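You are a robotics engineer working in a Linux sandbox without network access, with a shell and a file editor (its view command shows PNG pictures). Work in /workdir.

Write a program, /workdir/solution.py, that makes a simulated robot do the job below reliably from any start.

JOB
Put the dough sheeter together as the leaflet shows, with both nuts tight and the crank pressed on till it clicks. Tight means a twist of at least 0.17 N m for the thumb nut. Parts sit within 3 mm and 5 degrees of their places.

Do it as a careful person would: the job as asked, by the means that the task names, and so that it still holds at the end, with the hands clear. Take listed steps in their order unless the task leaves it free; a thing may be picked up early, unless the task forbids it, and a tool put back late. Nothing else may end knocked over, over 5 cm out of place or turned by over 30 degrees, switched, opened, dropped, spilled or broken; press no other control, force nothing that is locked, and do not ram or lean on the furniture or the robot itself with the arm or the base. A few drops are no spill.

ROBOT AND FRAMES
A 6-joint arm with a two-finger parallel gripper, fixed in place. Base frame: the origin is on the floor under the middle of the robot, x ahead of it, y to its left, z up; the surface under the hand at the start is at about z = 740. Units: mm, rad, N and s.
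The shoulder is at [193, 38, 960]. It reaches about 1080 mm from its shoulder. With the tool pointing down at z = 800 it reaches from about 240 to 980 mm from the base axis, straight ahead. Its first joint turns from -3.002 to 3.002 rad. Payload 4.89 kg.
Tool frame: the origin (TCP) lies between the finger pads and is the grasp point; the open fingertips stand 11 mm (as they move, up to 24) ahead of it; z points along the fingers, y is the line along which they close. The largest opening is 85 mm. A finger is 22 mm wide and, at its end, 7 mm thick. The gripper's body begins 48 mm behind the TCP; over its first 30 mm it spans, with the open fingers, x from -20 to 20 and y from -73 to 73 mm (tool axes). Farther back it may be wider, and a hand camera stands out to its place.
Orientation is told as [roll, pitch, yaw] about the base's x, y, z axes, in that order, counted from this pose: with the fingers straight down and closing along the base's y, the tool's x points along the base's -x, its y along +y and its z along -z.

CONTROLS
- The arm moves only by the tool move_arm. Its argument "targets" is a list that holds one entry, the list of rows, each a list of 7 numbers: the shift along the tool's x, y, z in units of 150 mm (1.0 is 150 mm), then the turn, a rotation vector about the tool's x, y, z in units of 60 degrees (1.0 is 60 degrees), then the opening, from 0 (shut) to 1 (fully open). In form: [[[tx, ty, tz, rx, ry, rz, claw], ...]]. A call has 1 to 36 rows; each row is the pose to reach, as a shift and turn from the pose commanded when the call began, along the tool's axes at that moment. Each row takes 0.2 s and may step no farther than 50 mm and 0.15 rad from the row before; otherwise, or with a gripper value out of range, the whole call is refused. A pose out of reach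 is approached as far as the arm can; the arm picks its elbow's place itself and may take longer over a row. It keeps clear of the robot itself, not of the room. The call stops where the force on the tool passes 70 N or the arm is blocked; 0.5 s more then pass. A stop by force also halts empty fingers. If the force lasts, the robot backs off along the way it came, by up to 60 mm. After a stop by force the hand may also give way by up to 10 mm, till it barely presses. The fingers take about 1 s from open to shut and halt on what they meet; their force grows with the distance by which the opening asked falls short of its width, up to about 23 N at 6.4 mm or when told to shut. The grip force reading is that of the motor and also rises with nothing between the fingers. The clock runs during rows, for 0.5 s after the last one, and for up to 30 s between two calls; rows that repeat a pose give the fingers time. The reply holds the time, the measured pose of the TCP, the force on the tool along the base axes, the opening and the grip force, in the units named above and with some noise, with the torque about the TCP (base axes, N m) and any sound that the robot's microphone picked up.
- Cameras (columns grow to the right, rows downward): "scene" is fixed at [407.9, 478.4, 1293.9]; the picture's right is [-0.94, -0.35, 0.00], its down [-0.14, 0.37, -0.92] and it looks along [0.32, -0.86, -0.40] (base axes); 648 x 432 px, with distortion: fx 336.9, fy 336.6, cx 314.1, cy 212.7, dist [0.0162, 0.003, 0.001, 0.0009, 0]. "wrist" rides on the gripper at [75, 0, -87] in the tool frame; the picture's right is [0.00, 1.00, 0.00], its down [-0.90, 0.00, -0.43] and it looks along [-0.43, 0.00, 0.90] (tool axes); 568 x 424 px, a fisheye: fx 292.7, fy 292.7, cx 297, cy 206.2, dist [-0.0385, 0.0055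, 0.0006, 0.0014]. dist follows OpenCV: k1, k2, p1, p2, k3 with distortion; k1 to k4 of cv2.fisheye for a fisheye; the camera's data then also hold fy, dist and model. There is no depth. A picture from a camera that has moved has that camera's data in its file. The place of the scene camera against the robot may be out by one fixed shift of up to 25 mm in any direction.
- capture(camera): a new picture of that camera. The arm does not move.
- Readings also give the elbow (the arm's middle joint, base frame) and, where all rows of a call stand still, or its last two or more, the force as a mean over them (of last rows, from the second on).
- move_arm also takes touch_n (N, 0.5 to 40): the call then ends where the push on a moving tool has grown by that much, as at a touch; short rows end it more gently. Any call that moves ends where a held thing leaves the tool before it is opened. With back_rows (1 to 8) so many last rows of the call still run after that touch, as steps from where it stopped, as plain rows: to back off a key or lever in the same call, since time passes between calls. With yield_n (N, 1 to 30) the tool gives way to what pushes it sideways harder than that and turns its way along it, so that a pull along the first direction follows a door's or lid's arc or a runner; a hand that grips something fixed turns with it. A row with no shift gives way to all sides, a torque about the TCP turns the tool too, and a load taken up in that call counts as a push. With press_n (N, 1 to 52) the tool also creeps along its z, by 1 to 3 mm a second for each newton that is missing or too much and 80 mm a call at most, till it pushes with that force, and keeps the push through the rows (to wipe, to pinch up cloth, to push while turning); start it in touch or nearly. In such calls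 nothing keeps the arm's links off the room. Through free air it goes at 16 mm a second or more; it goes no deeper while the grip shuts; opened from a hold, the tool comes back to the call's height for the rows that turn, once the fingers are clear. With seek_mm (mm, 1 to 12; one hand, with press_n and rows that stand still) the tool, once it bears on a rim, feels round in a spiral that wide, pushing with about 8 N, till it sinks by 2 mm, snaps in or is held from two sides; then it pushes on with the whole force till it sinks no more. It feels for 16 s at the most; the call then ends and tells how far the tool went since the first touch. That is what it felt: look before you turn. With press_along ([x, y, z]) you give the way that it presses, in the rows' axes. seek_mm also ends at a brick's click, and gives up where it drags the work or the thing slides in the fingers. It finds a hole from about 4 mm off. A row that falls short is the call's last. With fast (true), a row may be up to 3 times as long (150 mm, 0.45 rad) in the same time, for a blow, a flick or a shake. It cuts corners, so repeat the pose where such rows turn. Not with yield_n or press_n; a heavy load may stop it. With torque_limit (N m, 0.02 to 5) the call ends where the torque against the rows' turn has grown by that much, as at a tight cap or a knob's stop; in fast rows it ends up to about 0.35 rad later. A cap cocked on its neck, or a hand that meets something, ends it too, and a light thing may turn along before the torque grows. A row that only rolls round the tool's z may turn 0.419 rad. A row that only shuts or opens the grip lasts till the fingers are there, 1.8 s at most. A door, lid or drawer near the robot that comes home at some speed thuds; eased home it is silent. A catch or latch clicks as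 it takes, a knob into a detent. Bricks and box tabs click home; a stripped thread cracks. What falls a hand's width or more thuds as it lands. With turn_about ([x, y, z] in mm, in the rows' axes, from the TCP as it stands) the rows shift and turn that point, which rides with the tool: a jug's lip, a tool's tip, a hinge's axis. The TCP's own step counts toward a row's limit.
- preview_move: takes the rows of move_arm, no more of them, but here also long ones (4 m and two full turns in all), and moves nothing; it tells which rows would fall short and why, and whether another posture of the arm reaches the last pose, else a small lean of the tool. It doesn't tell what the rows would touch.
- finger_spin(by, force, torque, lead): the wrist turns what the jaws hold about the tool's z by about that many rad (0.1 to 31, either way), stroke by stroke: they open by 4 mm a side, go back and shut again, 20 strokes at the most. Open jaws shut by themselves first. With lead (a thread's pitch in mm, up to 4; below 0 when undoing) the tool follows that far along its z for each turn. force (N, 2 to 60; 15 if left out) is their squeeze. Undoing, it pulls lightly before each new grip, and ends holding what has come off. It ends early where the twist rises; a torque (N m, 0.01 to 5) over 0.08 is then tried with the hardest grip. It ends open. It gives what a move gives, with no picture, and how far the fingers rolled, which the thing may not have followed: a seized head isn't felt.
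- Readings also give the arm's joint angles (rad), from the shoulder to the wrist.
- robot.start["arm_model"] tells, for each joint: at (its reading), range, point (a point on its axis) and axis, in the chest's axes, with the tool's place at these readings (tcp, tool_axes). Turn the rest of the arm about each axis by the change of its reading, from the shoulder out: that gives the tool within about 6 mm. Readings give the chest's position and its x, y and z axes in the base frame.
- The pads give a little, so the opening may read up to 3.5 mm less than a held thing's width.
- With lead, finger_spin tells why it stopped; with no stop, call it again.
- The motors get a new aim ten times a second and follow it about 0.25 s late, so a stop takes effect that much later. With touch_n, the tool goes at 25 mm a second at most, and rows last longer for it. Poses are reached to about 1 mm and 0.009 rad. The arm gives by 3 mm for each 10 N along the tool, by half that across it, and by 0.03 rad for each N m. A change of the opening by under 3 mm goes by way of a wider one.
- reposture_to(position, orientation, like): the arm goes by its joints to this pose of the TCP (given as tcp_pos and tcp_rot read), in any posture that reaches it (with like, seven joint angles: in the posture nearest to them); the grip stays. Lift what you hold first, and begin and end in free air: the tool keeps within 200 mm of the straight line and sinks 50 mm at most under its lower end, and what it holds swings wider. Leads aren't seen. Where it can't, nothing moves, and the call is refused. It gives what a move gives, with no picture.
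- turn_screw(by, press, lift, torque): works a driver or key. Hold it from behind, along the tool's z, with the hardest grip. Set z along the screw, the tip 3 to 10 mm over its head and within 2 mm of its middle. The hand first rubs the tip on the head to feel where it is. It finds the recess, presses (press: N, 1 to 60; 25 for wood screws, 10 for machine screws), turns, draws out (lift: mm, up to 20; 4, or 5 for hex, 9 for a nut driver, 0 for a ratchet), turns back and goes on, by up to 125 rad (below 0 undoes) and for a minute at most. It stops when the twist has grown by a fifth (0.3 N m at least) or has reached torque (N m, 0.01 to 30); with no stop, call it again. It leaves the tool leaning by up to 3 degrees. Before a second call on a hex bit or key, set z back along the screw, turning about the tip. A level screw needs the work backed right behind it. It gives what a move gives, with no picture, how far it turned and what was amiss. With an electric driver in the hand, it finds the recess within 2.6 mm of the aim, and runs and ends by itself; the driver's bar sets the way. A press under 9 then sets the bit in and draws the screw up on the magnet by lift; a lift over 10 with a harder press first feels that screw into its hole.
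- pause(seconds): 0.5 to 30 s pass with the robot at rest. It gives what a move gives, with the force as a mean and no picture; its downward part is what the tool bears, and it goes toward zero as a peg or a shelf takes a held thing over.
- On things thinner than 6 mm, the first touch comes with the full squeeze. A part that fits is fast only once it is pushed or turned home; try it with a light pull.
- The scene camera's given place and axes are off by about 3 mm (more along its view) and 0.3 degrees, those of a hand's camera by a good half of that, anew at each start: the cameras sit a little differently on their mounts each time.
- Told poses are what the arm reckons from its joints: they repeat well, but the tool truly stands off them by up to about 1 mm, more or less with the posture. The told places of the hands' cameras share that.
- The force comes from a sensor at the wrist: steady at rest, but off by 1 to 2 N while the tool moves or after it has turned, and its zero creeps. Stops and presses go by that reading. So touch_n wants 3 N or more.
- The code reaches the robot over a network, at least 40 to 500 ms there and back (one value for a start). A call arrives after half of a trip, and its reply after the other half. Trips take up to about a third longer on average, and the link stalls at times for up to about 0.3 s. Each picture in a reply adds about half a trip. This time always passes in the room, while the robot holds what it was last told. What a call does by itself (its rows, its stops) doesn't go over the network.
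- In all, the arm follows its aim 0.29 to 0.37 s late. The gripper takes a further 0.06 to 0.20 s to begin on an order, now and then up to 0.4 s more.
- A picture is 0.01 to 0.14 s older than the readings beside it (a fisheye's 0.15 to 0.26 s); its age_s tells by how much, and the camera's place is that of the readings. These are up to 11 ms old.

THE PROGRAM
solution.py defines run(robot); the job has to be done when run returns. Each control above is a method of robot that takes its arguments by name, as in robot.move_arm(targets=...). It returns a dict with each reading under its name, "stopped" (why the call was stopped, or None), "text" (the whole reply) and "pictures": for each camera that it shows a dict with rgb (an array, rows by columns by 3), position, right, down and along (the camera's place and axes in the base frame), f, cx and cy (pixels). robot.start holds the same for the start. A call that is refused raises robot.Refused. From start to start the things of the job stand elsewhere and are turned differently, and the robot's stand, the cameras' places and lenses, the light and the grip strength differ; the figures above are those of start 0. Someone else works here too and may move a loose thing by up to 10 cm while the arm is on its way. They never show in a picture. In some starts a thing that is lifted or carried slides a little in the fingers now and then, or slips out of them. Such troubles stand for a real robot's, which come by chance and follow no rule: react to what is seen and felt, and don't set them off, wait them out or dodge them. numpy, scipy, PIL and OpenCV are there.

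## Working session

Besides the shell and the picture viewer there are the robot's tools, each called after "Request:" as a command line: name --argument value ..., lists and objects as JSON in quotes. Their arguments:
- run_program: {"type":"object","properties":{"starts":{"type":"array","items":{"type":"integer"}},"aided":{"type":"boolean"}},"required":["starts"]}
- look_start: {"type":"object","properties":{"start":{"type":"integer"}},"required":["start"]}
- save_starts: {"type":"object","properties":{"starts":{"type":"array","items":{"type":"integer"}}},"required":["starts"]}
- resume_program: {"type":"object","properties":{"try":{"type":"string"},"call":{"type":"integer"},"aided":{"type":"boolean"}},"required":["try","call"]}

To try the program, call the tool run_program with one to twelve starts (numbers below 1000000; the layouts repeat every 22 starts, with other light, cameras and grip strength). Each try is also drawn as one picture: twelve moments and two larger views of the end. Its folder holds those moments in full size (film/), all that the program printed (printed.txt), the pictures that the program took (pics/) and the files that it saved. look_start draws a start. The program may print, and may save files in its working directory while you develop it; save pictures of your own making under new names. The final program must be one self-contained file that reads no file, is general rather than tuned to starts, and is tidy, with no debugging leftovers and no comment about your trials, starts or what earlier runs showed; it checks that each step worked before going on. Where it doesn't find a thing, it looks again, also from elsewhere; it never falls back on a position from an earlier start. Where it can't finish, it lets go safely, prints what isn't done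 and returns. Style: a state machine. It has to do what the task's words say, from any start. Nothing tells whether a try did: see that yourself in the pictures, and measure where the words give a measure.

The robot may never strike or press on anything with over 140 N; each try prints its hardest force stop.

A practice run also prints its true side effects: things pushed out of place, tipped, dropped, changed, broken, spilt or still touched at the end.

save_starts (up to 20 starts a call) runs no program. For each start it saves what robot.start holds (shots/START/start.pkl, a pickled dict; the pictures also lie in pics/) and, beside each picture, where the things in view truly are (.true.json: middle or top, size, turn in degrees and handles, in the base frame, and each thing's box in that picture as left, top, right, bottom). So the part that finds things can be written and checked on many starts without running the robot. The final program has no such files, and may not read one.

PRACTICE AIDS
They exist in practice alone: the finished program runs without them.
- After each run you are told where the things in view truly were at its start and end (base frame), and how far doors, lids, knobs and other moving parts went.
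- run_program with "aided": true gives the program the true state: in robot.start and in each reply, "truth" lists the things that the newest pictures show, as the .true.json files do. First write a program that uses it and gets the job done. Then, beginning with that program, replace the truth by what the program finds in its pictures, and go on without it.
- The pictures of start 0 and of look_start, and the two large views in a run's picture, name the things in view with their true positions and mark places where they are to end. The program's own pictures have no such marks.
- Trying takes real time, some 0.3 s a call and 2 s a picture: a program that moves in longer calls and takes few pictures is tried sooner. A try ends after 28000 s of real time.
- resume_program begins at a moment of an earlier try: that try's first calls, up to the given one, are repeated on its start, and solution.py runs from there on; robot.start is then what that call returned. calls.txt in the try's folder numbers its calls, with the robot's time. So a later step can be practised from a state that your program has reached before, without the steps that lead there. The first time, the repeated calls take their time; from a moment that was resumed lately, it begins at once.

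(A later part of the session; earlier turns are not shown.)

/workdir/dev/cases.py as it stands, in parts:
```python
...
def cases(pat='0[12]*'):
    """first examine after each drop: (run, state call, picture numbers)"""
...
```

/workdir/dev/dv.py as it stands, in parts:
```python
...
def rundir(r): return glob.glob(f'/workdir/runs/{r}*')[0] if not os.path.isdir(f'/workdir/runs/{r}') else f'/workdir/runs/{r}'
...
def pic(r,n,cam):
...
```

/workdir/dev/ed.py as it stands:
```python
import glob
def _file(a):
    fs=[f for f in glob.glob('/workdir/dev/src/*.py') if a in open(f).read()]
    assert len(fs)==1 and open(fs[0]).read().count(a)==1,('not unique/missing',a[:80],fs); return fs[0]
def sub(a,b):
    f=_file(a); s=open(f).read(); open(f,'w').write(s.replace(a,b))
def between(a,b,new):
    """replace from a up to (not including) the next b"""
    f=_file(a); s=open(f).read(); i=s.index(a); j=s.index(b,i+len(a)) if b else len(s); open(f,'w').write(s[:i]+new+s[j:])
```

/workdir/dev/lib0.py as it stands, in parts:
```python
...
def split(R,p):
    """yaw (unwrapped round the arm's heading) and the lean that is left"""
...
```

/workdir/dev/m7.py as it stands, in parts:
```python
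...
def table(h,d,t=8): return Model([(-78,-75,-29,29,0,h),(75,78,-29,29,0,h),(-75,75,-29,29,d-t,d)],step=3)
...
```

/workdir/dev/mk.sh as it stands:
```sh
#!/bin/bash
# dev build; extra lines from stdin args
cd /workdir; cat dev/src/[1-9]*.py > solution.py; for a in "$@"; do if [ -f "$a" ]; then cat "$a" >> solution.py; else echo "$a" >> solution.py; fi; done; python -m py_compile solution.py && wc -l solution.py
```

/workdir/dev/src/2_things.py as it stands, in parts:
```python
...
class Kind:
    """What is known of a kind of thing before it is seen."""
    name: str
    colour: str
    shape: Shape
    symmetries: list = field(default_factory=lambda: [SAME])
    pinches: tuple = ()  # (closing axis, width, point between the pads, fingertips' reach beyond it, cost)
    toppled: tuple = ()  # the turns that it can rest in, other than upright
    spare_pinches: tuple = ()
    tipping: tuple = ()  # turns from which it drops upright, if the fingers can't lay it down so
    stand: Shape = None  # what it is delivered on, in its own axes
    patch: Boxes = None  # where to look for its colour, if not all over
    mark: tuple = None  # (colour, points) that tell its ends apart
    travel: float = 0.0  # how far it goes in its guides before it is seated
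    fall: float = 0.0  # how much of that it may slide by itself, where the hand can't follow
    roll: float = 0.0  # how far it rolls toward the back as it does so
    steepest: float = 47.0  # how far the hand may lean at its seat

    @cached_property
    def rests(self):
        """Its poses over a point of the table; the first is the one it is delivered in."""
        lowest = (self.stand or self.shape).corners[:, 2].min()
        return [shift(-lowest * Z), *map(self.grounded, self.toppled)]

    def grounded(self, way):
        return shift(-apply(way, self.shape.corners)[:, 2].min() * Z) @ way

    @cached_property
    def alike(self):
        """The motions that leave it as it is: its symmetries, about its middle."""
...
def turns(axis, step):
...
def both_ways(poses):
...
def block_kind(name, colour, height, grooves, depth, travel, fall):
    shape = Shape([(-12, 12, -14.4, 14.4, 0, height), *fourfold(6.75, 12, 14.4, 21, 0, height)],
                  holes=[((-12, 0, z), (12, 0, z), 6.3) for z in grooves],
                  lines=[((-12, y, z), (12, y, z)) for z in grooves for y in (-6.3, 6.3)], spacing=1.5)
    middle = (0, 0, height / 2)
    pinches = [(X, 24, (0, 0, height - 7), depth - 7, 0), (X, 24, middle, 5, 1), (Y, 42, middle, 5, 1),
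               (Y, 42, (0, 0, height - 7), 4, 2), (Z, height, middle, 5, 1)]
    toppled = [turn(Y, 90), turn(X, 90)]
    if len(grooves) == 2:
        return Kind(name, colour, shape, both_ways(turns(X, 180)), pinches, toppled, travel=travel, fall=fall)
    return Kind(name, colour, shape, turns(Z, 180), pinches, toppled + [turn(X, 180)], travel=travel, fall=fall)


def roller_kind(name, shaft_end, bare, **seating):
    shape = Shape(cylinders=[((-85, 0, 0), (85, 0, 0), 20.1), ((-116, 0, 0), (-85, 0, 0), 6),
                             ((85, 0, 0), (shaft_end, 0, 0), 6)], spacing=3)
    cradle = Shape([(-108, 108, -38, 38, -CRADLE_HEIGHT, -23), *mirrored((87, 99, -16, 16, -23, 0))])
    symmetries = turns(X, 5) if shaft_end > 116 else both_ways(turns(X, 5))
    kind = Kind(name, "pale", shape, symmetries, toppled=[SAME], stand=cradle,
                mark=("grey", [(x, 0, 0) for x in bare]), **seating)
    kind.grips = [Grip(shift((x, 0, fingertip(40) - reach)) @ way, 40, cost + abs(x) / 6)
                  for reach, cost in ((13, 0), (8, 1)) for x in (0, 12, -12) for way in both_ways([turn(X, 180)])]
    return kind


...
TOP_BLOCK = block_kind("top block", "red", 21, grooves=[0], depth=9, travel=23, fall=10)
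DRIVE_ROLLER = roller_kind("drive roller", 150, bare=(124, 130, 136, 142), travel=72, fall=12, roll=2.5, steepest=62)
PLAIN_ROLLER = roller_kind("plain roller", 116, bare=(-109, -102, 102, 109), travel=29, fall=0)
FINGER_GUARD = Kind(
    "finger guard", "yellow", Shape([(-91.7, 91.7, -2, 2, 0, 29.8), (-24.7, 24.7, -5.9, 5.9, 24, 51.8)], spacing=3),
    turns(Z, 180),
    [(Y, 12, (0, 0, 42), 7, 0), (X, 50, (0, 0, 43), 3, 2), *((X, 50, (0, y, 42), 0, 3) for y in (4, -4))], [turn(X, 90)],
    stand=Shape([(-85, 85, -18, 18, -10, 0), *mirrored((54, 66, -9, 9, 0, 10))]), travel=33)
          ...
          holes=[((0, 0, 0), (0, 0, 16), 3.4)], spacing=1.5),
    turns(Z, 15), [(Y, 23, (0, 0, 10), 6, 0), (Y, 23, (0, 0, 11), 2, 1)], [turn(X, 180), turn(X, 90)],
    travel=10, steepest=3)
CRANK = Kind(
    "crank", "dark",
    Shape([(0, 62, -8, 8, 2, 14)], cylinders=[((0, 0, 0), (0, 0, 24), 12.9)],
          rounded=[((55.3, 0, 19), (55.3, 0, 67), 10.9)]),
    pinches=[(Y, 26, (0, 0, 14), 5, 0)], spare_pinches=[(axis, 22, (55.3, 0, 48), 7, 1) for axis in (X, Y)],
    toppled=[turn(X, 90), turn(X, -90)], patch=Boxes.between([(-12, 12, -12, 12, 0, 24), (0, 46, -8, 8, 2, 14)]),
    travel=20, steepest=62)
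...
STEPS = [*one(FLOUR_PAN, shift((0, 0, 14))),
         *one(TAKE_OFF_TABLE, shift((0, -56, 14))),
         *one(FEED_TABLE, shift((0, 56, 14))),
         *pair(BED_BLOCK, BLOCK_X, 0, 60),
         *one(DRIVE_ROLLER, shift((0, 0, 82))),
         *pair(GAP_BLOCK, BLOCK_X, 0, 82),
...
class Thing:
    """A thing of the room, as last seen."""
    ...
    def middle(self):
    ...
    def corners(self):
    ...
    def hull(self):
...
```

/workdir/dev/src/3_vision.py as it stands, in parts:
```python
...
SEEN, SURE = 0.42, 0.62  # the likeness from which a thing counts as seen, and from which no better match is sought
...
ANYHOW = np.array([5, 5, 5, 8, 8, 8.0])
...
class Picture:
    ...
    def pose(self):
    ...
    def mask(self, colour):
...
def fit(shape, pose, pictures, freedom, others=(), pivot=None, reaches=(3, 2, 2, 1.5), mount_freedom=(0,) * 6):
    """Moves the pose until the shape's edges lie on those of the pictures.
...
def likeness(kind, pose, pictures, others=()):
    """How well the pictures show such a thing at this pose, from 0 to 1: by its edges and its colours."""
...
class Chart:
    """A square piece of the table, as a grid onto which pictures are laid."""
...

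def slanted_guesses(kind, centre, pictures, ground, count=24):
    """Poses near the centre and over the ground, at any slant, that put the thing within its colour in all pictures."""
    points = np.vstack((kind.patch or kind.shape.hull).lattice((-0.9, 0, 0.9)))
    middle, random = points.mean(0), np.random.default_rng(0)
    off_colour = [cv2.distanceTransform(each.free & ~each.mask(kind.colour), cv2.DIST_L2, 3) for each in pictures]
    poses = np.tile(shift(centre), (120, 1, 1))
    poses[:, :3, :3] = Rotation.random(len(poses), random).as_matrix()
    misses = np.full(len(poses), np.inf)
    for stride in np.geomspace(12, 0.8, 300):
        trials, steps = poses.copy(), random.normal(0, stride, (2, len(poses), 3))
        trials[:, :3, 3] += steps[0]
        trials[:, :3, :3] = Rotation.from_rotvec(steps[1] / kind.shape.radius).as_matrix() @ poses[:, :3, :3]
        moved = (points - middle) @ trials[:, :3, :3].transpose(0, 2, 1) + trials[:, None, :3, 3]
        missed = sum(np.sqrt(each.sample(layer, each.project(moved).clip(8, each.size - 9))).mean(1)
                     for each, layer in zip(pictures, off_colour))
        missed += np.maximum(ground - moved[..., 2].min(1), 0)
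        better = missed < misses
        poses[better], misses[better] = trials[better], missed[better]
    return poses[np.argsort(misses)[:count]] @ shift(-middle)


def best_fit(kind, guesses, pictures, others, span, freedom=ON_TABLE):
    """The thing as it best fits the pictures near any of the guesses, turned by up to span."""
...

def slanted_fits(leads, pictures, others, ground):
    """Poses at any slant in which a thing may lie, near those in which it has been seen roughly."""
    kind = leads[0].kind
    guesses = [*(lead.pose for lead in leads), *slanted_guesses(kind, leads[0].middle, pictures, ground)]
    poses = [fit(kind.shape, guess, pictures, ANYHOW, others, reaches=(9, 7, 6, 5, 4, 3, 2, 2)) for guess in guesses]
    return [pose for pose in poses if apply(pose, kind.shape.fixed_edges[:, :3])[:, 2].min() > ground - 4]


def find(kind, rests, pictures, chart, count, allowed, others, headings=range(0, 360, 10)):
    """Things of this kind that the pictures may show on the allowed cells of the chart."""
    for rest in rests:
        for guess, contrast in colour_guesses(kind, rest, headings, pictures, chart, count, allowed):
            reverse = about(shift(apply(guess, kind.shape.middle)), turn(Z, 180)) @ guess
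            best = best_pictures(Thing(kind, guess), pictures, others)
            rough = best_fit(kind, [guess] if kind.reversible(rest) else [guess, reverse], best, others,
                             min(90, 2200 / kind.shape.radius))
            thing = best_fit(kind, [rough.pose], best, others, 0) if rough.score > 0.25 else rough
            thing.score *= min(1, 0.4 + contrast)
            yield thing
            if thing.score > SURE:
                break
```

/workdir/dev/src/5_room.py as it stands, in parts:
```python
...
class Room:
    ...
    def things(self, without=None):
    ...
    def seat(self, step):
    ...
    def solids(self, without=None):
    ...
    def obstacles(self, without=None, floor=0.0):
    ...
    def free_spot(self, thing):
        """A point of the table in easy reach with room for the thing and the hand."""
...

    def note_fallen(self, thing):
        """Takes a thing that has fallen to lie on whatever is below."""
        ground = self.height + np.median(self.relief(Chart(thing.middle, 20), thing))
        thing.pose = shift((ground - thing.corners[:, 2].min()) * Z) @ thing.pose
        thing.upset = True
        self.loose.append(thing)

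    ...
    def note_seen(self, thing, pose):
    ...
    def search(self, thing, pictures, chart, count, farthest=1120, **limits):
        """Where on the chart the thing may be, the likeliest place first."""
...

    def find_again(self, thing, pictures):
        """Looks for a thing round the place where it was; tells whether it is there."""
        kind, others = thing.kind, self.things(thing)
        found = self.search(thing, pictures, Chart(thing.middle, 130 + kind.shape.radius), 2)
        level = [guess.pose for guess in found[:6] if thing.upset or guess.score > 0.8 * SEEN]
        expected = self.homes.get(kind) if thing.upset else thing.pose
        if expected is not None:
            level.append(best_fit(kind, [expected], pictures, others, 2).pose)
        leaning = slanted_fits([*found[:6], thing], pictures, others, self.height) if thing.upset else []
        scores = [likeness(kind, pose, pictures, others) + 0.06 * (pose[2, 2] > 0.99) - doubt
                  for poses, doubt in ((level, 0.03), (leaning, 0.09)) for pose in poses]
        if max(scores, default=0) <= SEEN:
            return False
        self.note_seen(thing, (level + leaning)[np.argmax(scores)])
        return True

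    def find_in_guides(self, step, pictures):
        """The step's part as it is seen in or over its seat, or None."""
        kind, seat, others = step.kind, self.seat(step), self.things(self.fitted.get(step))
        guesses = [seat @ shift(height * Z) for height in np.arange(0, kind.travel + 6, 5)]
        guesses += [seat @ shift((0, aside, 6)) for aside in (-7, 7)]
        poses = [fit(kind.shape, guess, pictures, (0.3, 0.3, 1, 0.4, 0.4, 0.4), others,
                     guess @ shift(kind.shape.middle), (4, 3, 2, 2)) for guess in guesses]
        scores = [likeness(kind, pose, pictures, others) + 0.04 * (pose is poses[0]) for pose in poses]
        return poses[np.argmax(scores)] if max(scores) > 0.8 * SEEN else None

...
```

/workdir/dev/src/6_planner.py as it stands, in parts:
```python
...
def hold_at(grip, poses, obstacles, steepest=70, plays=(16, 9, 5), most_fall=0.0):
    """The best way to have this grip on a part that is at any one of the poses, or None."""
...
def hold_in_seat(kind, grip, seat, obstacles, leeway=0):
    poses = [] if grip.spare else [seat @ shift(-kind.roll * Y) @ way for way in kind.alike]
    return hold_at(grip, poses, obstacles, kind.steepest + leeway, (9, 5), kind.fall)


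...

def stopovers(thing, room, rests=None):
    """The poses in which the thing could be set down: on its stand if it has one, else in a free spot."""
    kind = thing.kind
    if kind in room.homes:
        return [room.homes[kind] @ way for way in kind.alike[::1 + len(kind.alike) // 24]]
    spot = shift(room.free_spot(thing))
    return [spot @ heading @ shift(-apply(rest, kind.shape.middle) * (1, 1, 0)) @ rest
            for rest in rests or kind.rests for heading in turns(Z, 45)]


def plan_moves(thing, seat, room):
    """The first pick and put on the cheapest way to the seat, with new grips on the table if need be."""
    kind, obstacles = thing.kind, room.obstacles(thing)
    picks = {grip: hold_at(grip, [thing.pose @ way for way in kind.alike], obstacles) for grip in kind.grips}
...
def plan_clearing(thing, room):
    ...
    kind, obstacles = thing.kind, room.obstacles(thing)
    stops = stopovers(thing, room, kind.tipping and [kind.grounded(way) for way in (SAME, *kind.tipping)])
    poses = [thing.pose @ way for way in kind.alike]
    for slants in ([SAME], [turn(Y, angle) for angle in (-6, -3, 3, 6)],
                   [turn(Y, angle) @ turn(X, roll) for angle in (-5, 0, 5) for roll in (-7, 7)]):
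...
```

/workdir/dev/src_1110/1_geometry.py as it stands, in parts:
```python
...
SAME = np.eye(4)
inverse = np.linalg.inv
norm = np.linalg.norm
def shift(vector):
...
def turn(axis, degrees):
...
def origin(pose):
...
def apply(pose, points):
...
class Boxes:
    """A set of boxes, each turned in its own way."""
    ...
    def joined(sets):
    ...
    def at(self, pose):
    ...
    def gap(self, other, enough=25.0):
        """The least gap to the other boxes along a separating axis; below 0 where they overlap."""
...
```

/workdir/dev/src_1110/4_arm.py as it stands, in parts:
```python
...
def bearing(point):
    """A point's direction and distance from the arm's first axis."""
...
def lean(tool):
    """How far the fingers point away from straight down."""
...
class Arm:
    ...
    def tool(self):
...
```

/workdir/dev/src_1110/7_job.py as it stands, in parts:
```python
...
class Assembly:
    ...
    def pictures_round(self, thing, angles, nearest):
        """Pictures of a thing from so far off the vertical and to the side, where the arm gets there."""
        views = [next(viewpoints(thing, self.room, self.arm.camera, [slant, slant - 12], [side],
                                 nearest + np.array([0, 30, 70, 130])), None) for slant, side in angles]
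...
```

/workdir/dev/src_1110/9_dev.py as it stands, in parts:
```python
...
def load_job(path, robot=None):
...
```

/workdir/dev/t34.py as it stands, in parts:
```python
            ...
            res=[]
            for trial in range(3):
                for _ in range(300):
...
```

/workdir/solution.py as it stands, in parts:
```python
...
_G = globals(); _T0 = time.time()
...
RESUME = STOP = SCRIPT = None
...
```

```bash
cd /workdir/dev; export OMP_NUM_THREADS=1 OPENBLAS_NUM_THREADS=1; cat > e1.py <<'E'
from ed import *
between('''    middle = (0, 0, height / 2)
''','''def roller_kind''','''    middle = (0, 0, height / 2)
    pinches = [(X, 24, (0, 0, height - 7), depth - 7, 0), (X, 24, middle, 5, 1), (Y, 42, middle, 5, 1),
               (Y, 42, (0, 0, height - 7), 4, 2), (Z, height, middle, 5, 1)]
    toppled = [turn(Y, 90), turn(X, 90)]
    if len(grooves) == 2:
        return Kind(name, colour, shape, both_ways(turns(X, 180)), pinches, toppled, travel=travel, fall=fall)
    return Kind(name, colour, shape, turns(Z, 180), pinches, [*toppled, turn(X, 180)],
                [(X, 24, (0, 0, 7), 4, 1), (Y, 42, (0, 0, 7), 4, 1)], travel=travel, fall=fall)


''')
sub('''[turn(X, 180), turn(X, 90)],
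    travel=10, steepest=3)''','''[turn(X, 180), turn(X, 90)],
    spare_pinches=[(Y, 23, (0, 0, 5), reach, 1) for reach in (2, 4.5)], travel=10, steepest=3)''')
sub('''    def grounded(self, way):
        return shift(-apply(way, self.shape.corners)[:, 2].min() * Z) @ way
''','''    def grounded(self, way):
        """Its pose, turned in this way, with its middle over a point of the table."""
        return shift(-np.r_[apply(way, self.shape.middle)[:2], apply(way, self.shape.corners)[:, 2].min()]) @ way
''')
sub('''def slanted_guesses(kind, centre, pictures, ground, count=24):
    """Poses near the centre and over the ground, at any slant, that put the thing within its colour in all pictures."""''',
'''def slanted_guesses(kind, centres, pictures, ground, count=24):
    """Poses near the centres and over the ground, at any slant, that put the thing within its colour in the pictures."""''')
sub("poses = np.tile(shift(centre), (120, 1, 1))","poses = np.array([shift(centre) for centre in centres] * 70)")
between('def slanted_fits(','def find(kind','')
between('''    def find_again(self''','''    def find_in_guides''','''    def find_again(self, thing, pictures):
        """Looks for a thing round the place where it was; tells whether it is there."""
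        kind, others = thing.kind, self.things(thing)

        def rated(pose, doubt=0.0):
            return Thing(kind, pose, likeness(kind, pose, pictures, others) - 0.06 * (pose[2, 2] < 0) - doubt)

        leads = self.search(thing, pictures, Chart(thing.middle, 130 + kind.shape.radius), 2)[:6]
        found = [rated(lead.pose) for lead in leads if thing.upset or lead.score > 0.8 * SEEN]
        expected = self.homes.get(kind) if thing.upset else thing.pose
        if expected is not None:
            found.append(best_fit(kind, [expected], pictures, others, 2))
        if thing.upset and all(each.score < SURE for each in found):
            centres = [each.middle for each in (thing, *leads[:1])]
            for guess in (*(each.pose for each in found), *slanted_guesses(kind, centres, pictures, self.height)):
                leaning = rated(fit(kind.shape, guess, pictures, ANYHOW, others, reaches=(9, 7, 6, 5, 4, 3, 2, 2)), 0.11)
                if self.on_table(leaning):
                    found.append(leaning)
        best = max(found, key=lambda each: each.score, default=None)
        if best and best.score > SEEN:
            self.note_seen(thing, best.pose)
        return bool(best) and best.score > SEEN

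''')
sub('''    def note_fallen(self''','''    def on_table(self, thing):
        lowest = apply(thing.pose, thing.kind.shape.fixed_edges[:, :3])[:, 2].min()
        within = cv2.pointPolygonTest(self.corners.astype(np.float32), thing.middle[:2].tolist(), False) > 0
        return within and lowest > self.height - 4

    def note_fallen(self''')
E
python e1.py; cat > t35.py <<'E'
from dv import *
r='019_start54'; f=sorted(glob.glob(rundir(r)+'/state_*_choose.pkl'))[0]; j=load_job(f); room=j.room; rng=np.random.default_rng(1); F=room.frame.pose
ims=[]
for step in STEPS:
    j.step=step; t=min([t for t in room.loose if t.kind is step.kind],key=lambda t:bearing(t.middle)[1]); k=t.kind; home=t.middle
    if k in (DRIVE_ROLLER,FINGER_GUARD,CRANK):
        rest=k.grounded(turn(X,80.8)) if k is FINGER_GUARD else k.rests[1]
        for trial in range(7):
            for _ in range(300):
                c=home+(origin(room.seat(step))-home)*rng.uniform(0,1)+rng.normal(0,40,3)
                q=shift((*c[:2],room.height))@turn(Z,rng.uniform(0,360))@rest
                if k.shape.hull.at(q).gap(Boxes.joined(room.solids(t)))>3 and cv2.pointPolygonTest(room.corners.astype(np.float32),tuple(c[:2]),True)>20: break
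            t.pose=q; ob=room.obstacles(t); fl=Boxes.between((-1500,1500,-1500,1500,0,room.height))
            print(k.name,apply(inverse(F),t.middle).round(),np.round(bearing(t.middle)),'gap %.0f'%t.hull.gap(Boxes.joined(room.solids(t)),99),'picks',sum(bool(hold_at(g,[q@w for w in k.alike],ob)) for g in k.grips),'free',sum(bool(hold_at(g,[q@w for w in k.alike],fl)) for g in k.grips),'plan',bool(plan_moves(t,room.seat(step),room)))
        if k is FINGER_GUARD:
            for g in k.grips:
                a,b,c=hold_at(g,[q@w for w in k.alike],fl),hold_in_seat(k,g,room.seat(step),ob),hold_at(g,stopovers(t,room),ob,62,(16,))
                if g.width==50 and (a or b or c) and g.tool[0,1]>0: print(g.cost,g.tool[:3,3].round(),g.tool[:3,2],[x and round(lean(x.tool)) for x in (a,b,c)])
    room.loose.remove(t); t.pose=room.seat(step); room.fitted[step]=t
E
(timeout 550 python t35.py > /tmp/a.txt 2>&1 &  timeout 550 python cases.py table crank guard 46:129 52:205 53:228 44:48 > /tmp/b.txt 2>&1; wait); cat /tmp/a.txt; cut -c1-200 /tmp/b.txt
```

```text
drive roller [-127.  -89.   20.] [-43. 634.] gap -13 picks 2 free 12 plan True
drive roller [-325. -255.   20.] [-20. 516.] gap -11 picks 12 free 12 plan True
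drive roller [-136. -118.   20.] [-42. 605.] gap -29 picks 6 free 12 plan True
drive roller [-182. -203.   20.] [-37. 525.] gap -12 picks 8 free 12 plan True
drive roller [-15.   9.  20.] [-52. 737.] gap -23 picks 0 free 12 plan False
drive roller [-230. -170.   20.] [-32. 566.] gap -26 picks 0 free 12 plan False
drive roller [ -67. -137.   20.] [-49. 587.] gap 3 picks 2 free 12 plan True
finger guard [ 48. 145.   6.] [-55. 881.] gap 17 picks 8 free 36 plan False
finger guard [ 48. 150.   6.] [-55. 886.] gap 16 picks 0 free 28 plan False
finger guard [216.  47.   6.] [-68. 834.] gap 5 picks 32 free 32 plan False
finger guard [218.  30.   6.] [-68. 819.] gap 4 picks 12 free 48 plan False
finger guard [194. 106.   6.] [-65. 881.] gap -10 picks 26 free 32 plan False
finger guard [ 50. 135.   6.] [-55. 872.] gap 5 picks 6 free 20 plan False
finger guard [136. 141.   6.] [-61. 897.] gap 5 picks 24 free 42 plan False
2 [  0. -18.  43.] [0. 1. 0.] [9, None, None]
2 [ 0. 18. 43.] [ 0. -1.  0.] [9, None, None]
2 [ 0. 17. 48.] [ 0.   -0.97 -0.26] [6, None, None]
2 [ 0. 16. 52.] [ 0.   -0.87 -0.5 ] [21, None, 60]
2 [ 0. 13. 56.] [ 0.   -0.71 -0.71] [None, 45, 45]
2 [ 0.  9. 59.] [ 0.   -0.5  -0.87] [None, 30, 30]
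2 [ 0.  5. 60.] [ 0.   -0.26 -0.97] [None, 15, 15]
2 [ 0.  0. 61.] [ 0. -0. -1.] [None, 0, 0]
2 [ 0. -5. 60.] [ 0.    0.26 -0.97] [None, 15, 15]
2 [ 0. -9. 59.] [ 0.    0.5  -0.87] [None, 30, 30]
2 [  0. -13.  56.] [ 0.    0.71 -0.71] [None, 45, 45]
2 [  0. -16.  52.] [ 0.    0.87 -0.5 ] [21, None, 60]
2 [  0. -17.  48.] [ 0.    0.97 -0.26] [6, None, None]
3 [  0. -17.  42.] [0. 1. 0.] [9, None, None]
3 [ 0. 25. 42.] [ 0. -1.  0.] [9, None, None]
3 [ 0. 24. 47.] [ 0.   -0.97 -0.26] [6, None, None]
3 [ 0. 22. 52.] [ 0.   -0.87 -0.5 ] [21, None, 60]
3 [ 0. 19. 57.] [ 0.   -0.71 -0.71] [36, 45, 45]
3 [ 0. 15. 60.] [ 0.   -0.5  -0.87] [51, 30, 30]
3 [ 0.  9. 62.] [ 0.   -0.26 -0.97] [66, 15, 15]
3 [ 0.  4. 63.] [ 0. -0. -1.] [None, 0, 0]
3 [ 0. -1. 62.] [ 0.    0.26 -0.97] [None, 15, 15]
3 [ 0. -7. 60.] [ 0.    0.5  -0.87] [None, 30, 30]
3 [  0. -11.  57.] [ 0.    0.71 -0.71] [None, 45, 45]
3 [  0. -14.  53.] [ 0.    0.87 -0.5 ] [None, None, 60]
3 [  0. -16.  47.] [ 0.    0.97 -0.26] [6, None, None]
3 [  0. -25.  42.] [0. 1. 0.] [9, None, None]
3 [ 0. 17. 42.] [ 0. -1.  0.] [9, None, None]
3 [ 0. 16. 47.] [ 0.   -0.97 -0.26] [6, None, None]
3 [ 0. 14. 52.] [ 0.   -0.87 -0.5 ] [None, None, 60]
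3 [ 0. 11. 57.] [ 0.   -0.71 -0.71] [None, 45, 45]
3 [ 0.  7. 60.] [ 0.   -0.5  -0.87] [None, 30, 30]
3 [ 0.  1. 62.] [ 0.   -0.26 -0.97] [None, 15, 15]
3 [ 0. -4. 63.] [ 0. -0. -1.] [None, 0, 0]
3 [ 0. -9. 62.] [ 0.    0.26 -0.97] [None, 15, 15]
3 [  0. -15.  60.] [ 0.    0.5  -0.87] [51, 30, 30]
3 [  0. -19.  57.] [ 0.    0.71 -0.71] [36, 45, 45]
3 [  0. -22.  53.] [ 0.    0.87 -0.5 ] [21, None, 60]
3 [  0. -24.  47.] [ 0.    0.97 -0.26] [6, None, None]
crank [205.   1.  13.] [-68. 788.] gap 40 picks 4 free 4 plan True
crank [167.   3.  13.] [-66. 775.] gap 18 picks 0 free 4 plan False
crank [166. -42.  13.] [-67. 733.] gap 6 picks 8 free 10 plan True
crank [214. -39.  13.] [-70. 755.] gap 49 picks 10 free 10 plan True
crank [154. -61.  13.] [-67. 711.] gap 15 picks 5 free 5 plan True
crank [197. -26.  13.] [-69. 759.] gap 50 picks 8 free 8 plan True
crank [162. -23.  13.] [-66. 749.] gap 13 picks 4 free 8 plan True
018_start35 315 3 crank True 0.46 up [0. 1. 0.] low 0.0 7s
018_start38 364 2 crank False 0.39 up [0. 1. 0.] low 0.0 1s
019_start45 313 3 crank True 0.66 up [0. 0. 1.] low 0.0 3s
021_start44 48 3 flour pan True 0.63 up [0. 0. 1.] low 0.0 3s
021_start44 93 3 take-off table True 0.72 up [0.06 0.62 0.78] low 0.3 11s
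021_start44 252 3 feed table True 0.66 up [0. 0. 1.] low 0.0 4s
021_start44 282 3 finger guard True 0.71 up [0. 0. 1.] low 10.0 4s
021_start46 129 3 gap block True 0.61 up [-1.  0.  0.] low 0.0 6s
021_start47 113 3 finger guard True 0.70 up [0. 0. 1.] low 10.0 5s
021_start47 226 1 crank True 0.69 up [0. 0. 1.] low 0.0 2s
021_start48 161 3 take-off table True 0.68 up [-0.   -0.25 -0.97] low 0.5 7s
021_start48 354 3 feed table True 0.67 up [0. 0. 1.] low 0.0 3s
021_start48 383 3 finger guard True 0.67 up [ 0.01 -0.91  0.41] low -2.1 7s
021_start50 205 3 take-off table True 0.65 up [0. 1. 0.] low 0.0 4s
021_start50 295 3 feed table False 0.20 up [0. 1. 0.] low -0.0 9s
021_start50 517 3 finger guard True 0.64 up [0. 0. 1.] low 10.0 3s
021_start51 106 3 finger guard True 0.65 up [0. 0. 1.] low 10.0 4s
021_start51 194 1 crank False 0.20 up [ 0. -1.  0.] low 0.0 2s
021_start52 205 3 top block True 0.75 up [-0.34 -0.4  -0.85] low 7.5 10s
021_start53 138 3 finger guard True 0.65 up [-0.12  0.98 -0.15] low 0.3 8s
021_start53 228 3 cap bar True 0.63 up [0. 0. 1.] low -0.0 4s
021_start53 294 3 crank True 0.69 up [0. 0. 1.] low 0.0 4s
```

```bash
cd /workdir/dev; export OMP_NUM_THREADS=1 OPENBLAS_NUM_THREADS=1; cat > t31.py <<'E'
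from cases import *
for r,n,ns in cases():
    if not any(a in f'{r}:{n}' for a in sys.argv[1:]): continue
    j=load_job(rundir(r)+'/state_%03d_examine.pkl'%n); ps=[pic(r,k,j.arm.camera) for k in ns]; t0=time.time(); k=j.part.kind; oth=j.room.things(j.part)
    for ground in (j.room.height,j.room.height-5,0):
        G=slanted_guesses(k,[j.part.middle]*2,ps,ground); t1=time.time()
        F=[fit(k.shape,g,ps,ANYHOW,oth,reaches=(9,7,6,5,4,3,2,2)) for g in G]; S=np.array([likeness(k,f,ps,oth) for f in F]); t=Thing(k,F[S.argmax()])
        print(r,n,k.name,'%.1fs %.1fs'%(t1-t0,time.time()-t1),(S*100).astype(int),'up',t.pose[2,:3],'low %.1f'%(t.corners[:,2].min()-j.room.height),j.room.on_table(t),[int(norm(apply(g,k.shape.middle)-j.part.middle)) for g in G],flush=True)
E
python t31.py 50:295 51:194
```

```text
021_start50 295 feed table 1.0s 1.2s [ 0  0  0  0  0  0  0  0  0  0  0  3  0  0  0  0  0  0  3 19  9  6 66 67] up [-0.02 -0.99  0.15] low -0.0 True [233, 222, 236, 278, 232, 267, 222, 254, 217, 235, 190, 227, 230, 209, 225, 215, 198, 286, 190, 135, 137, 136, 10, 10]
021_start50 295 feed table 3.1s 1.4s [ 0  0  0  0  0  0  0  0  0  0  0  0  0  0  0  0 19  6 66 66 66 66 66 66] up [0.02 0.99 0.15] low -0.1 True [264, 222, 233, 205, 265, 236, 278, 232, 217, 222, 267, 235, 190, 250, 209, 225, 135, 136, 10, 10, 10, 9, 9, 10]
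021_start50 295 feed table 5.4s 2.6s [66 67 66 65 65 65 68 25 26 22 20  9 16 15 17 19 18 14 14 12 10 20  9 21] up [0.02 0.99 0.15] low 0.1 True [10, 10, 9, 9, 11, 10, 8, 6, 5, 6, 8, 156, 9, 10, 13, 12, 9, 11, 18, 162, 131, 12, 145, 28]
021_start51 194 crank 0.2s 0.4s [ 0 24 26 22 43 40 27 27 43 35 17 25 32 14  9 39 20 18 13 36 22 38 22 13] up [ 0.79 -0.19 -0.59] low -1.8 True [166, 20, 22, 21, 28, 28, 31, 26, 8, 13, 45, 28, 23, 52, 54, 21, 40, 52, 53, 26, 24, 23, 17, 17]
021_start51 194 crank 0.8s 0.4s [ 0 29 44 30 11 27 17 43 26 40 44 29 27 46 41 13 43 26 37 36 11 15 13 33] up [ 0.31  0.94 -0.16] low -2.8 True [166, 20, 27, 18, 15, 49, 14, 5, 18, 28, 10, 49, 26, 3, 30, 42, 30, 47, 12, 30, 17, 51, 41, 45]
021_start51 194 crank 1.5s 0.4s [14 17 28 18 21 18 22 33 14 24 19 19 34 35 24 29 29 16 15 34 21 16 21 23] up [-0.59  0.78 -0.23] low -73.2 False [86, 121, 40, 97, 109, 109, 51, 81, 100, 104, 106, 101, 105, 60, 53, 130, 56, 100, 109, 81, 37, 24, 114, 63]
```

```bash
cd /workdir/dev; export OMP_NUM_THREADS=1 OPENBLAS_NUM_THREADS=1; cat > e1.py <<'E'
from ed import *
sub("each.free & ~each.mask(kind.colour)","1 - each.free * each.mask(kind.colour)")
sub('''spare_pinches=[(axis, 22, (55.3, 0, 48), 7, 1) for axis in (X, Y)],
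''','''
    spare_pinches=[*((axis, 22, (55.3, 0, 48), 7, 1) for axis in (X, Y)), (Z, 12, (28, 0, 8), 7, 2),
                   (Z, 24, (0, 0, 12), 7, 3), (Z, 65, (55.3, 0, 34.5), 7, 3)],
''')
sub("(0, 0, 14), 5, 0)], \n","(0, 0, 14), 5, 0)],\n")
between('''def stopovers(thing, room''','''def plan_moves''','''def stopovers(thing, room, tipping=False):
    """The poses in which the thing could be set down: on its stand, or in a free spot."""
    kind, spot = thing.kind, shift(room.free_spot(thing))
    rests = [kind.grounded(way) for way in (SAME, *(kind.tipping if tipping and kind.tipping else kind.toppled))]
    on_stand = []
    if kind.stand:
        on_stand = [room.homes[kind] @ way for way in kind.alike[::1 + len(kind.alike) // 24] if kind in room.homes]
        rests = [] if on_stand and kind.rolls else rests[1:]
    return on_stand + [spot @ heading @ rest for rest in rests for heading in turns(Z, 45)]


''')
between('''    stops = stopovers(thing, room, kind.tipping''','''    for slants in''','''    stops, poses = stopovers(thing, room, tipping=True), [thing.pose @ way for way in kind.alike]
''')
sub("    roll: float = 0.0  # how far it rolls toward the back as it does so\n","    drift: float = 0.0  # how far it goes toward the back as it does so\n")
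sub("-kind.roll * Y","-kind.drift * Y"); sub("roll=2.5","drift=2.5")
sub("    stand: Shape = None","    rolls: bool = False\n    stand: Shape = None")
sub("toppled=[SAME], stand=cradle","toppled=[SAME], rolls=True, stand=cradle")
sub("[slant, slant - 12], [side],","[slant, slant - 12], [side, side - 35, side + 35],")
E
python e1.py; sed -i 's/if k is FINGER_GUARD: rest=.*/pass/; s/range(3):/range(int(os.environ.get("N",3))):/; s/rng.normal(0,40,3)/rng.normal(0,40+_\/3,3)/' t34.py
(K=block,roller,guard,nut,crank N=4 timeout 570 python t34.py 2 019_start55 > /tmp/a.txt 2>&1 &  timeout 550 python cases.py 50:295 51:194 44:93 48:161 48:383 46:129 52:205 53:138 > /tmp/b.txt 2>&1; K=roller,guard,crank N=4 timeout 400 python t34.py 2 019_start45 018_start35 018_start36 >> /tmp/b.txt 2>&1; wait); cat /tmp/a.txt; cut -c1-250 /tmp/b.txt
```

```text
019_start55 bed block [-1.  0.  0.] 42:45>45 24:0>0 (5s) | 42:30>60 24:0>0 (5s) | 42:30>60 24:0>0 (5s) | 42:0>0 42:45>45 24:0>0 (9s)
019_start55 bed block [0. 1. 0.] 24:0>0 24:30>60 24:0>0 (10s) | 22:15>15 24:45>45 24:0>0 (9s) | 22:15>15 24:45>45 24:0>0 (9s) | 24:60>30 24:0>0 (5s)
019_start55 bed block [ 0.  0. -1.] 42:60>30 42:30>60 24:0>0 (10s) | 24:45>45 24:45>45 24:0>0 (10s) | 24:60>30 24:45>45 24:0>0 (10s) | 24:60>30 24:45>45 24:0>0 (10s)
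019_start55 drive roller [0. 0. 1.] 40:0>35 (2s) | 40:0>35 (2s) | 40:0>35 (2s) | 40:0>35 (2s)
019_start55 gap block [-1.  0.  0.] 42:0>0 42:30>60 24:0>0 (5s) | 42:30>60 24:0>0 (3s) | 42:30>60 24:0>0 (3s) | 42:30>60 24:0>0 (3s)
019_start55 gap block [0. 1. 0.] 24:45>45 24:0>0 (4s) | 24:0>0 24:60>30 24:0>0 (7s) | 43:15>15 24:60>30 24:0>0 (6s) | 43:15>15 24:60>30 24:0>0 (5s)
019_start55 plain roller [0. 0. 1.] 40:10>0 (1s) | 40:0>0 (0s) | 40:0>0 (0s) | 40:0>0 (0s)
019_start55 finger guard [0. 1. 0.] 50:0>0 50:45>45 (1s) | 50:0>0 50:45>45 (1s) | 50:0>0 50:45>45 (1s) | 50:0>0 50:45>45 (1s)
019_start55 top block [-1.  0.  0.] 42:0>0 42:30>60 24:0>0 (10s) | 21:0>0 42:45>45 24:0>0 (11s) | 42:30>60 24:0>0 (7s) | 42:30>60 24:0>0 (7s)
019_start55 top block [0. 1. 0.] 24:0>0 24:45>45 24:0>0 (13s) | 24:45>45 24:0>0 (7s) | 24:45>45 24:0>0 (7s) | 24:45>45 24:0>0 (6s)
019_start55 top block [ 0.  0. -1.] 24:45>45 24:45>45 24:0>0 (13s) | 24:45>45 24:45>45 24:0>0 (12s) | 42:0>0 24:60>30 24:45>45 24:0>0 (18s) | 24:45>45 24:45>45 24:0>0 (12s)
019_start55 thumb nut [ 0.  0. -1.] 23:0>0 23:0>0 23:0>0 23:0>0 23:0>0 23:0>0 23:0>0 LOOP(33s) | 23:0>0 23:0>0 23:0>0 23:0>0 23:0>0 23:0>0 23:0>0 LOOP(34s) | 23:0>0 23:0>0 23:0>0 23:0>0 23:0>0 23:0>0 23:0>0 LOOP(32s) | 23:0>0 23:0>0 23:0>0 23:0>0 23:0>0 23:0>0 23:0>0 LOOP(36s)
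019_start55 thumb nut [0. 1. 0.] 23:45>45 23:0>0 23:0>0 23:0>0 23:0>0 23:0>0 23:0>0 LOOP(37s) | FAIL(16s) | 23:45>45 23:0>0 23:0>0 23:0>0 23:0>0 23:0>0 23:0>0 LOOP(35s) | 23:45>45 23:0>0 (4s)
019_start55 crank [0. 1. 0.] 22:0>0 22:30>60 26:45>45 (5s) | 22:0>0 22:30>60 26:45>45 (4s) | 22:30>60 26:0>0 26:45>45 (4s) | 22:0>0 22:30>60 26:45>45 (4s)
019_start55 crank [ 0. -1.  0.] 22:30>60 26:0>0 26:45>45 (4s) | 22:30>60 26:0>0 26:45>45 (5s) | 22:30>60 26:0>0 26:45>45 (5s) | 22:30>60 26:45>45 (2s)
021_start44 93 3 take-off table True 0.72 up [0.06 0.62 0.78] low 0.3 10s
021_start46 129 3 gap block True 0.61 up [-1.  0.  0.] low 0.0 6s
021_start48 161 3 take-off table True 0.69 up [-0.   -0.24 -0.97] low 0.5 6s
021_start48 383 3 finger guard True 0.69 up [ 0.   -0.93  0.38] low -0.6 6s
021_start50 295 3 feed table True 0.68 up [-0.02 -0.99  0.15] low 0.0 11s
021_start51 194 1 crank False 0.20 up [ 0. -1.  0.] low 0.0 2s
021_start52 205 3 top block True 0.75 up [-0.34 -0.4  -0.85] low 7.5 10s
021_start53 138 3 finger guard True 0.65 up [-0.12  0.98 -0.15] low 0.3 7s
019_start45 drive roller [0. 0. 1.] 40:20>35 (1s) | 40:0>35 (2s) | 40:0>35 (2s) | 40:0>35 (3s)
019_start45 plain roller [0. 0. 1.] 40:0>0 (0s) | 40:5>0 (1s) | 40:15>0 (0s) | 40:20>0 (1s)
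019_start45 finger guard [0. 1. 0.] 50:0>0 50:45>45 (1s) | 50:30>60 12:0>0 (1s) | 50:30>60 12:0>0 (1s) | 50:45>45 (0s)
019_start45 crank [0. 1. 0.] 12:0>0 22:30>60 26:30>60 (4s) | 22:30>60 26:30>60 (2s) | 22:30>60 26:30>60 (2s) | 22:30>60 26:30>60 (2s)
019_start45 crank [ 0. -1.  0.] 22:0>0 22:30>60 26:30>60 (3s) | 22:30>60 26:30>60 (2s) | 22:30>60 26:30>60 (2s) | 22:30>60 26:30>60 (2s)
018_start35 drive roller [0. 0. 1.] 40:0>35 (1s) | 40:0>35 (2s) | 40:0>35 (2s) | 40:0>35 (2s)
018_start35 plain roller [0. 0. 1.] 40:0>0 (0s) | 40:0>0 (0s) | 40:0>0 (0s) | 40:0>0 (0s)
018_start35 finger guard [0. 1. 0.] 50:0>0 50:45>45 (1s) | 50:0>0 50:45>45 (1s) | 50:45>45 (0s) | 50:45>45 (0s)
018_start35 crank [0. 1. 0.] 22:0>0 22:30>60 26:30>60 (3s) | 22:15>15 22:30>60 26:30>60 (4s) | 22:30>60 26:30>60 (2s) | 22:30>60 26:30>60 (2s)
018_start35 crank [ 0. -1.  0.] 22:30>60 26:30>60 (2s) | 22:30>60 26:30>60 (3s) | 22:30>60 26:30>60 (2s) | 22:30>60 26:30>60 (3s)
018_start36 drive roller [0. 0. 1.] 40:0>35 (2s) | 40:20>35 (2s) | 40:0>35 (3s) | 40:0>35 (3s)
018_start36 plain roller [0. 0. 1.] 40:20>0 (1s) | 40:0>0 (0s) | 40:0>0 (0s) | 40:15>0 (1s)
018_start36 finger guard [0. 1. 0.] 50:45>45 (0s) | 50:0>0 50:45>45 (1s) | 50:0>0 50:45>45 (1s) | 50:0>0 50:45>45 (1s)
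018_start36 crank [0. 1. 0.] 22:0>0 22:30>60 26:30>60 (4s) | 22:30>60 26:30>60 (2s) | 12:0>0 22:30>60 26:30>60 (4s) | 22:0>0 22:30>60 26:30>60 (4s)
018_start36 crank [ 0. -1.  0.] 22:30>60 26:30>60 (2s) | 22:30>60 26:30>60 (2s) | 22:30>60 26:45>45 (2s) | 22:30>60 26:30>60 (2s)
```

```bash
cd /workdir/dev; export OMP_NUM_THREADS=1 OPENBLAS_NUM_THREADS=1; cat > e1.py <<'E'
from ed import *
sub("[turn(X, 180), turn(X, 90)],\n    spare_pinches","[turn(X, 180), turn(Y, 90)],\n    spare_pinches")
E
python e1.py; K=nut N=3 timeout 570 python t34.py 2 019_start55; cat > multi.py <<'E'
_run = run
def run(robot):
    import glob
    fs = [glob.glob('/workdir/runs/%s/state_%03d_%s.pkl' % c)[0] for c in CASES]
    _G['RESUME'] = min(fs, key=lambda f: norm(origin(load_job(f).arm.aim) - robot.start['tcp_pos'])); print(RESUME)
    _run(robot)
def SCRIPT(job, R):
    STEPS[:] = [job.step]; job.setbacks.clear(); job.room.missing[:] = [t for t in job.room.missing if t.kind is job.step.kind]
    job.run(getattr(job, RESUME[:-4].split('_')[-1]))
E
./mk.sh dev/multi.py "CASES=[('021_start%d'%s,n,'examine') for s,n in ((44,93),(48,161),(48,383),(50,205),(50,295),(50,546),(52,205),(53,138),(49,69),(46,129),(51,194))]"; cd /workdir; python -c "import runpy; g=runpy.run_path('solution.py')"; sed -n 92,95p runs/021_start44/calls.txt
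```

```text
019_start55 thumb nut [ 0.  0. -1.] 23:45>45 23:0>0 23:45>45 23:0>0 (13s) | 23:45>45 23:0>0 23:45>45 23:0>0 (14s) | 23:45>45 23:0>0 23:45>45 23:0>0 (12s)
019_start55 thumb nut [-1.  0.  0.] 23:45>45 23:0>0 (6s) | 23:0>0 23:45>45 23:0>0 (9s) | 23:45>45 23:0>0 (6s)
1773 solution.py
92 278.8 s move_arm
93 279.1 s capture
94 289.0 s move_arm
95 289.4 s capture
```

Request:
resume_program --try "021_start44" --call 93

```text
start 44: the program ran to its end; ended at 342 s after 19 calls; force stops 0; side effects: none; picture: runs/022_start44/film.png
truly, at the start (base frame, mm): feed table middle [756.0, -345.0, 789.0], turned -127.0 degrees; take-off table middle [663.0, -314.0, 772.0], turned -137.0 degrees; flour pan middle [441.0, -848.0, 751.0], turned -174.0 degrees; bed block middle [878.0, -218.0, 751.0], turned -4.0 degrees; bed block middle [271.0, -442.0, 751.0], turned 109.0 degrees; gap block middle [878.0, -363.0, 761.0], turned 41.0 degrees; gap block middle [223.0, -497.0, 761.0], turned -96.0 degrees; top block middle [350.0, -623.0, 750.0], turned 172.0 degrees; top block middle [152.0, -543.0, 750.0], turned -11.0 degrees; plain roller middle [656.0, -180.0, 774.0], turned -44.0 degrees; drive roller middle [592.0, -138.0, 774.0], turned -34.0 degrees; finger guard middle [391.0, -669.0, 776.0], turned -136.0 degrees; cap bar middle [166.0, -607.0, 746.0], turned 131.0 degrees; cap bar middle [109.0, -691.0, 746.0], turned 59.0 degrees; thumb nut middle [430.0, -279.0, 748.0], turned -2.0 degrees; thumb nut middle [332.0, -542.0, 748.0], turned -139.0 degrees
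truly, at the end (base frame, mm): feed table middle [756.0, -345.0, 789.0], turned -127.0 degrees; take-off table middle [456.0, -406.0, 786.0], turned -135.0 degrees; flour pan middle [495.0, -446.0, 765.0], turned 45.0 degrees; bed block middle [271.0, -442.0, 751.0], turned 109.0 degrees; gap block middle [878.0, -363.0, 761.0], turned 41.0 degrees; gap block middle [223.0, -497.0, 761.0], turned -96.0 degrees; top block middle [350.0, -623.0, 750.0], turned 172.0 degrees; top block middle [152.0, -543.0, 750.0], turned -11.0 degrees; plain roller middle [656.0, -180.0, 774.0], turned -46.0 degrees; drive roller middle [592.0, -138.0, 774.0], turned -39.0 degrees; finger guard middle [391.0, -669.0, 776.0], turned -136.0 degrees; cap bar middle [166.0, -607.0, 746.0], turned 131.0 degrees; cap bar middle [109.0, -691.0, 746.0], turned 59.0 degrees; thumb nut middle [430.0, -279.0, 748.0], turned -2.0 degrees; thumb nut middle [332.0, -542.0, 748.0], turned -139.0 degrees; crank middle [220.0, -749.0, 775.0], turned 61.0 degrees
/workdir/runs/021_start44/state_093_examine.pkl
The dough sheeter is put together.
```

Request:
resume_program --try "021_start48" --call 161

```text
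start 48: the program ran to its end; ended at 887 s after 115 calls; force stops 0; side effects: none; picture: runs/023_start48/film.png
truly, at the start (base frame, mm): feed table middle [703.0, -513.0, 789.0], turned -47.0 degrees; take-off table middle [616.0, -413.0, 772.0], turned -133.0 degrees; flour pan middle [247.0, -775.0, 751.0], turned -135.0 degrees; bed block middle [797.0, -404.0, 751.0], turned -130.0 degrees; bed block middle [482.0, -772.0, 751.0], turned 169.0 degrees; gap block middle [527.0, -707.0, 761.0], turned 152.0 degrees; gap block middle [101.0, -638.0, 761.0], turned -51.0 degrees; top block middle [121.0, -885.0, 750.0], turned -6.0 degrees; top block middle [151.0, -725.0, 750.0], turned 167.0 degrees; plain roller middle [563.0, -310.0, 774.0], turned -47.0 degrees; drive roller middle [501.0, -265.0, 774.0], turned -37.0 degrees; finger guard middle [254.0, -867.0, 776.0], turned -143.0 degrees; cap bar middle [225.0, -659.0, 746.0], turned -147.0 degrees; cap bar middle [324.0, -958.0, 746.0], turned 145.0 degrees; thumb nut middle [148.0, -600.0, 748.0], turned -145.0 degrees; thumb nut middle [260.0, -544.0, 748.0], turned -59.0 degrees
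truly, at the end (base frame, mm): feed table middle [700.0, -516.0, 789.0], turned -44.0 degrees; take-off table middle [705.0, -359.0, 772.0], turned -135.0 degrees; flour pan middle [246.0, -776.0, 751.0], turned -134.0 degrees; bed block middle [798.0, -426.0, 751.0], turned -126.0 degrees; bed block middle [482.0, -772.0, 751.0], turned 169.0 degrees; gap block middle [527.0, -707.0, 761.0], turned 152.0 degrees; gap block middle [101.0, -638.0, 761.0], turned -51.0 degrees; top block middle [697.0, -141.0, 750.0], turned 90.0 degrees; top block middle [112.0, -695.0, 750.0], turned 174.0 degrees; plain roller middle [563.0, -310.0, 774.0], turned -47.0 degrees; drive roller middle [501.0, -265.0, 774.0], turned -37.0 degrees; finger guard middle [254.0, -867.0, 776.0], turned -143.0 degrees; cap bar middle [788.0, -256.0, 746.0], turned -90.0 degrees; cap bar middle [324.0, -958.0, 746.0], turned 145.0 degrees; thumb nut middle [148.0, -600.0, 748.0], turned -145.0 degrees; thumb nut middle [260.0, -544.0, 748.0], turned -59.0 degrees
/workdir/runs/021_start48/state_161_examine.pkl
Not done: the take-off table isn't in its place.
```

Request:
resume_program --try "021_start52" --call 205

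```text
start 52: the program ran to its end; ended at 801 s after 65 calls; force stops 0; side effects: none; picture: runs/024_start52/film.png
truly, at the start (base frame, mm): feed table middle [614.0, -571.0, 789.0], turned -116.0 degrees; take-off table middle [781.0, -412.0, 772.0], turned -77.0 degrees; flour pan middle [310.0, -703.0, 751.0], turned -127.0 degrees; bed block middle [732.0, -257.0, 751.0], turned -170.0 degrees; bed block middle [189.0, -704.0, 751.0], turned -45.0 degrees; gap block middle [767.0, -186.0, 761.0], turned -20.0 degrees; gap block middle [501.0, -667.0, 761.0], turned 136.0 degrees; top block middle [237.0, -660.0, 750.0], turned -115.0 degrees; top block middle [283.0, -621.0, 750.0], turned 53.0 degrees; plain roller middle [605.0, -225.0, 774.0], turned -42.0 degrees; drive roller middle [539.0, -186.0, 774.0], turned -32.0 degrees; finger guard middle [399.0, -756.0, 776.0], turned -143.0 degrees; cap bar middle [206.0, -575.0, 746.0], turned 155.0 degrees; cap bar middle [316.0, -395.0, 746.0], turned 148.0 degrees; thumb nut middle [396.0, -309.0, 748.0], turned -139.0 degrees; thumb nut middle [110.0, -566.0, 748.0], turned 70.0 degrees
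truly, at the end (base frame, mm): feed table middle [614.0, -571.0, 789.0], turned -116.0 degrees; take-off table middle [781.0, -412.0, 772.0], turned -77.0 degrees; flour pan middle [310.0, -704.0, 751.0], turned -127.0 degrees; gap block middle [495.0, -446.0, 843.0], turned -135.0 degrees; gap block middle [354.0, -586.0, 843.0], turned -135.0 degrees; top block middle [237.0, -660.0, 750.0], turned -115.0 degrees; top block middle [494.0, -446.0, 881.0], turned 45.0 degrees; plain roller middle [425.0, -516.0, 865.0], turned 135.0 degrees; drive roller middle [412.0, -528.0, 822.0], turned -45.0 degrees; finger guard middle [399.0, -756.0, 776.0], turned -143.0 degrees; cap bar middle [206.0, -575.0, 746.0], turned 155.0 degrees; cap bar middle [316.0, -395.0, 746.0], turned 148.0 degrees; thumb nut middle [396.0, -309.0, 748.0], turned -139.0 degrees; thumb nut middle [110.0, -566.0, 748.0], turned 70.0 degrees; crank middle [54.0, -617.0, 775.0], turned 78.0 degrees; sheeter frame middle [424.0, -516.0, 825.0], turned -135.0 degrees
/workdir/runs/021_start52/state_205_examine.pkl
left top block: it isn't in its place
left top block: it isn't in its place
The dough sheeter is put together.
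```

Request:
resume_program --try "021_start53" --call 138

```text
start 53: the program ran to its end; ended at 588 s after 52 calls; force stops 0; side effects: none; picture: runs/025_start53/film.png
truly, at the start (base frame, mm): feed table middle [786.0, -493.0, 789.0], turned 73.0 degrees; take-off table middle [710.0, -375.0, 772.0], turned -134.0 degrees; flour pan middle [371.0, -751.0, 751.0], turned -135.0 degrees; bed block middle [903.0, -352.0, 751.0], turned -166.0 degrees; bed block middle [217.0, -703.0, 751.0], turned -114.0 degrees; gap block middle [823.0, -363.0, 761.0], turned -134.0 degrees; gap block middle [296.0, -864.0, 761.0], turned 138.0 degrees; top block middle [665.0, -685.0, 750.0], turned 12.0 degrees; top block middle [284.0, -723.0, 750.0], turned -69.0 degrees; plain roller middle [678.0, -272.0, 774.0], turned -46.0 degrees; drive roller middle [614.0, -228.0, 774.0], turned -35.0 degrees; finger guard middle [511.0, -799.0, 776.0], turned -130.0 degrees; cap bar middle [414.0, -422.0, 746.0], turned 137.0 degrees; cap bar middle [354.0, -658.0, 746.0], turned 163.0 degrees; thumb nut middle [555.0, -368.0, 748.0], turned 125.0 degrees; thumb nut middle [702.0, -601.0, 748.0], turned -84.0 degrees
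truly, at the end (base frame, mm): feed table middle [786.0, -493.0, 789.0], turned 73.0 degrees; take-off table middle [710.0, -375.0, 772.0], turned -134.0 degrees; flour pan middle [371.0, -751.0, 751.0], turned -135.0 degrees; bed block middle [460.0, -621.0, 811.0], turned -135.0 degrees; bed block middle [600.0, -481.0, 811.0], turned -135.0 degrees; gap block middle [823.0, -363.0, 761.0], turned -134.0 degrees; gap block middle [296.0, -864.0, 761.0], turned 138.0 degrees; top block middle [665.0, -685.0, 750.0], turned 12.0 degrees; top block middle [284.0, -723.0, 750.0], turned -69.0 degrees; plain roller middle [678.0, -272.0, 774.0], turned 133.0 degrees; drive roller middle [518.0, -563.0, 822.0], turned -45.0 degrees; finger guard middle [256.0, -625.0, 752.0], turned -90.0 degrees; cap bar middle [414.0, -422.0, 746.0], turned 137.0 degrees; cap bar middle [355.0, -658.0, 746.0], turned 164.0 degrees; thumb nut middle [555.0, -368.0, 748.0], turned 125.0 degrees; thumb nut middle [702.0, -601.0, 748.0], turned -84.0 degrees
/workdir/runs/021_start53/state_138_examine.pkl
finger guard: it has been moved
finger guard: it has been moved
finger guard: it has been moved
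finger guard: it has been moved
finger guard: it has been moved
finger guard: it has been moved
finger guard: it has been moved
finger guard: it has been moved
finger guard: it has been moved
Not done: the finger guard isn't in its place.
```

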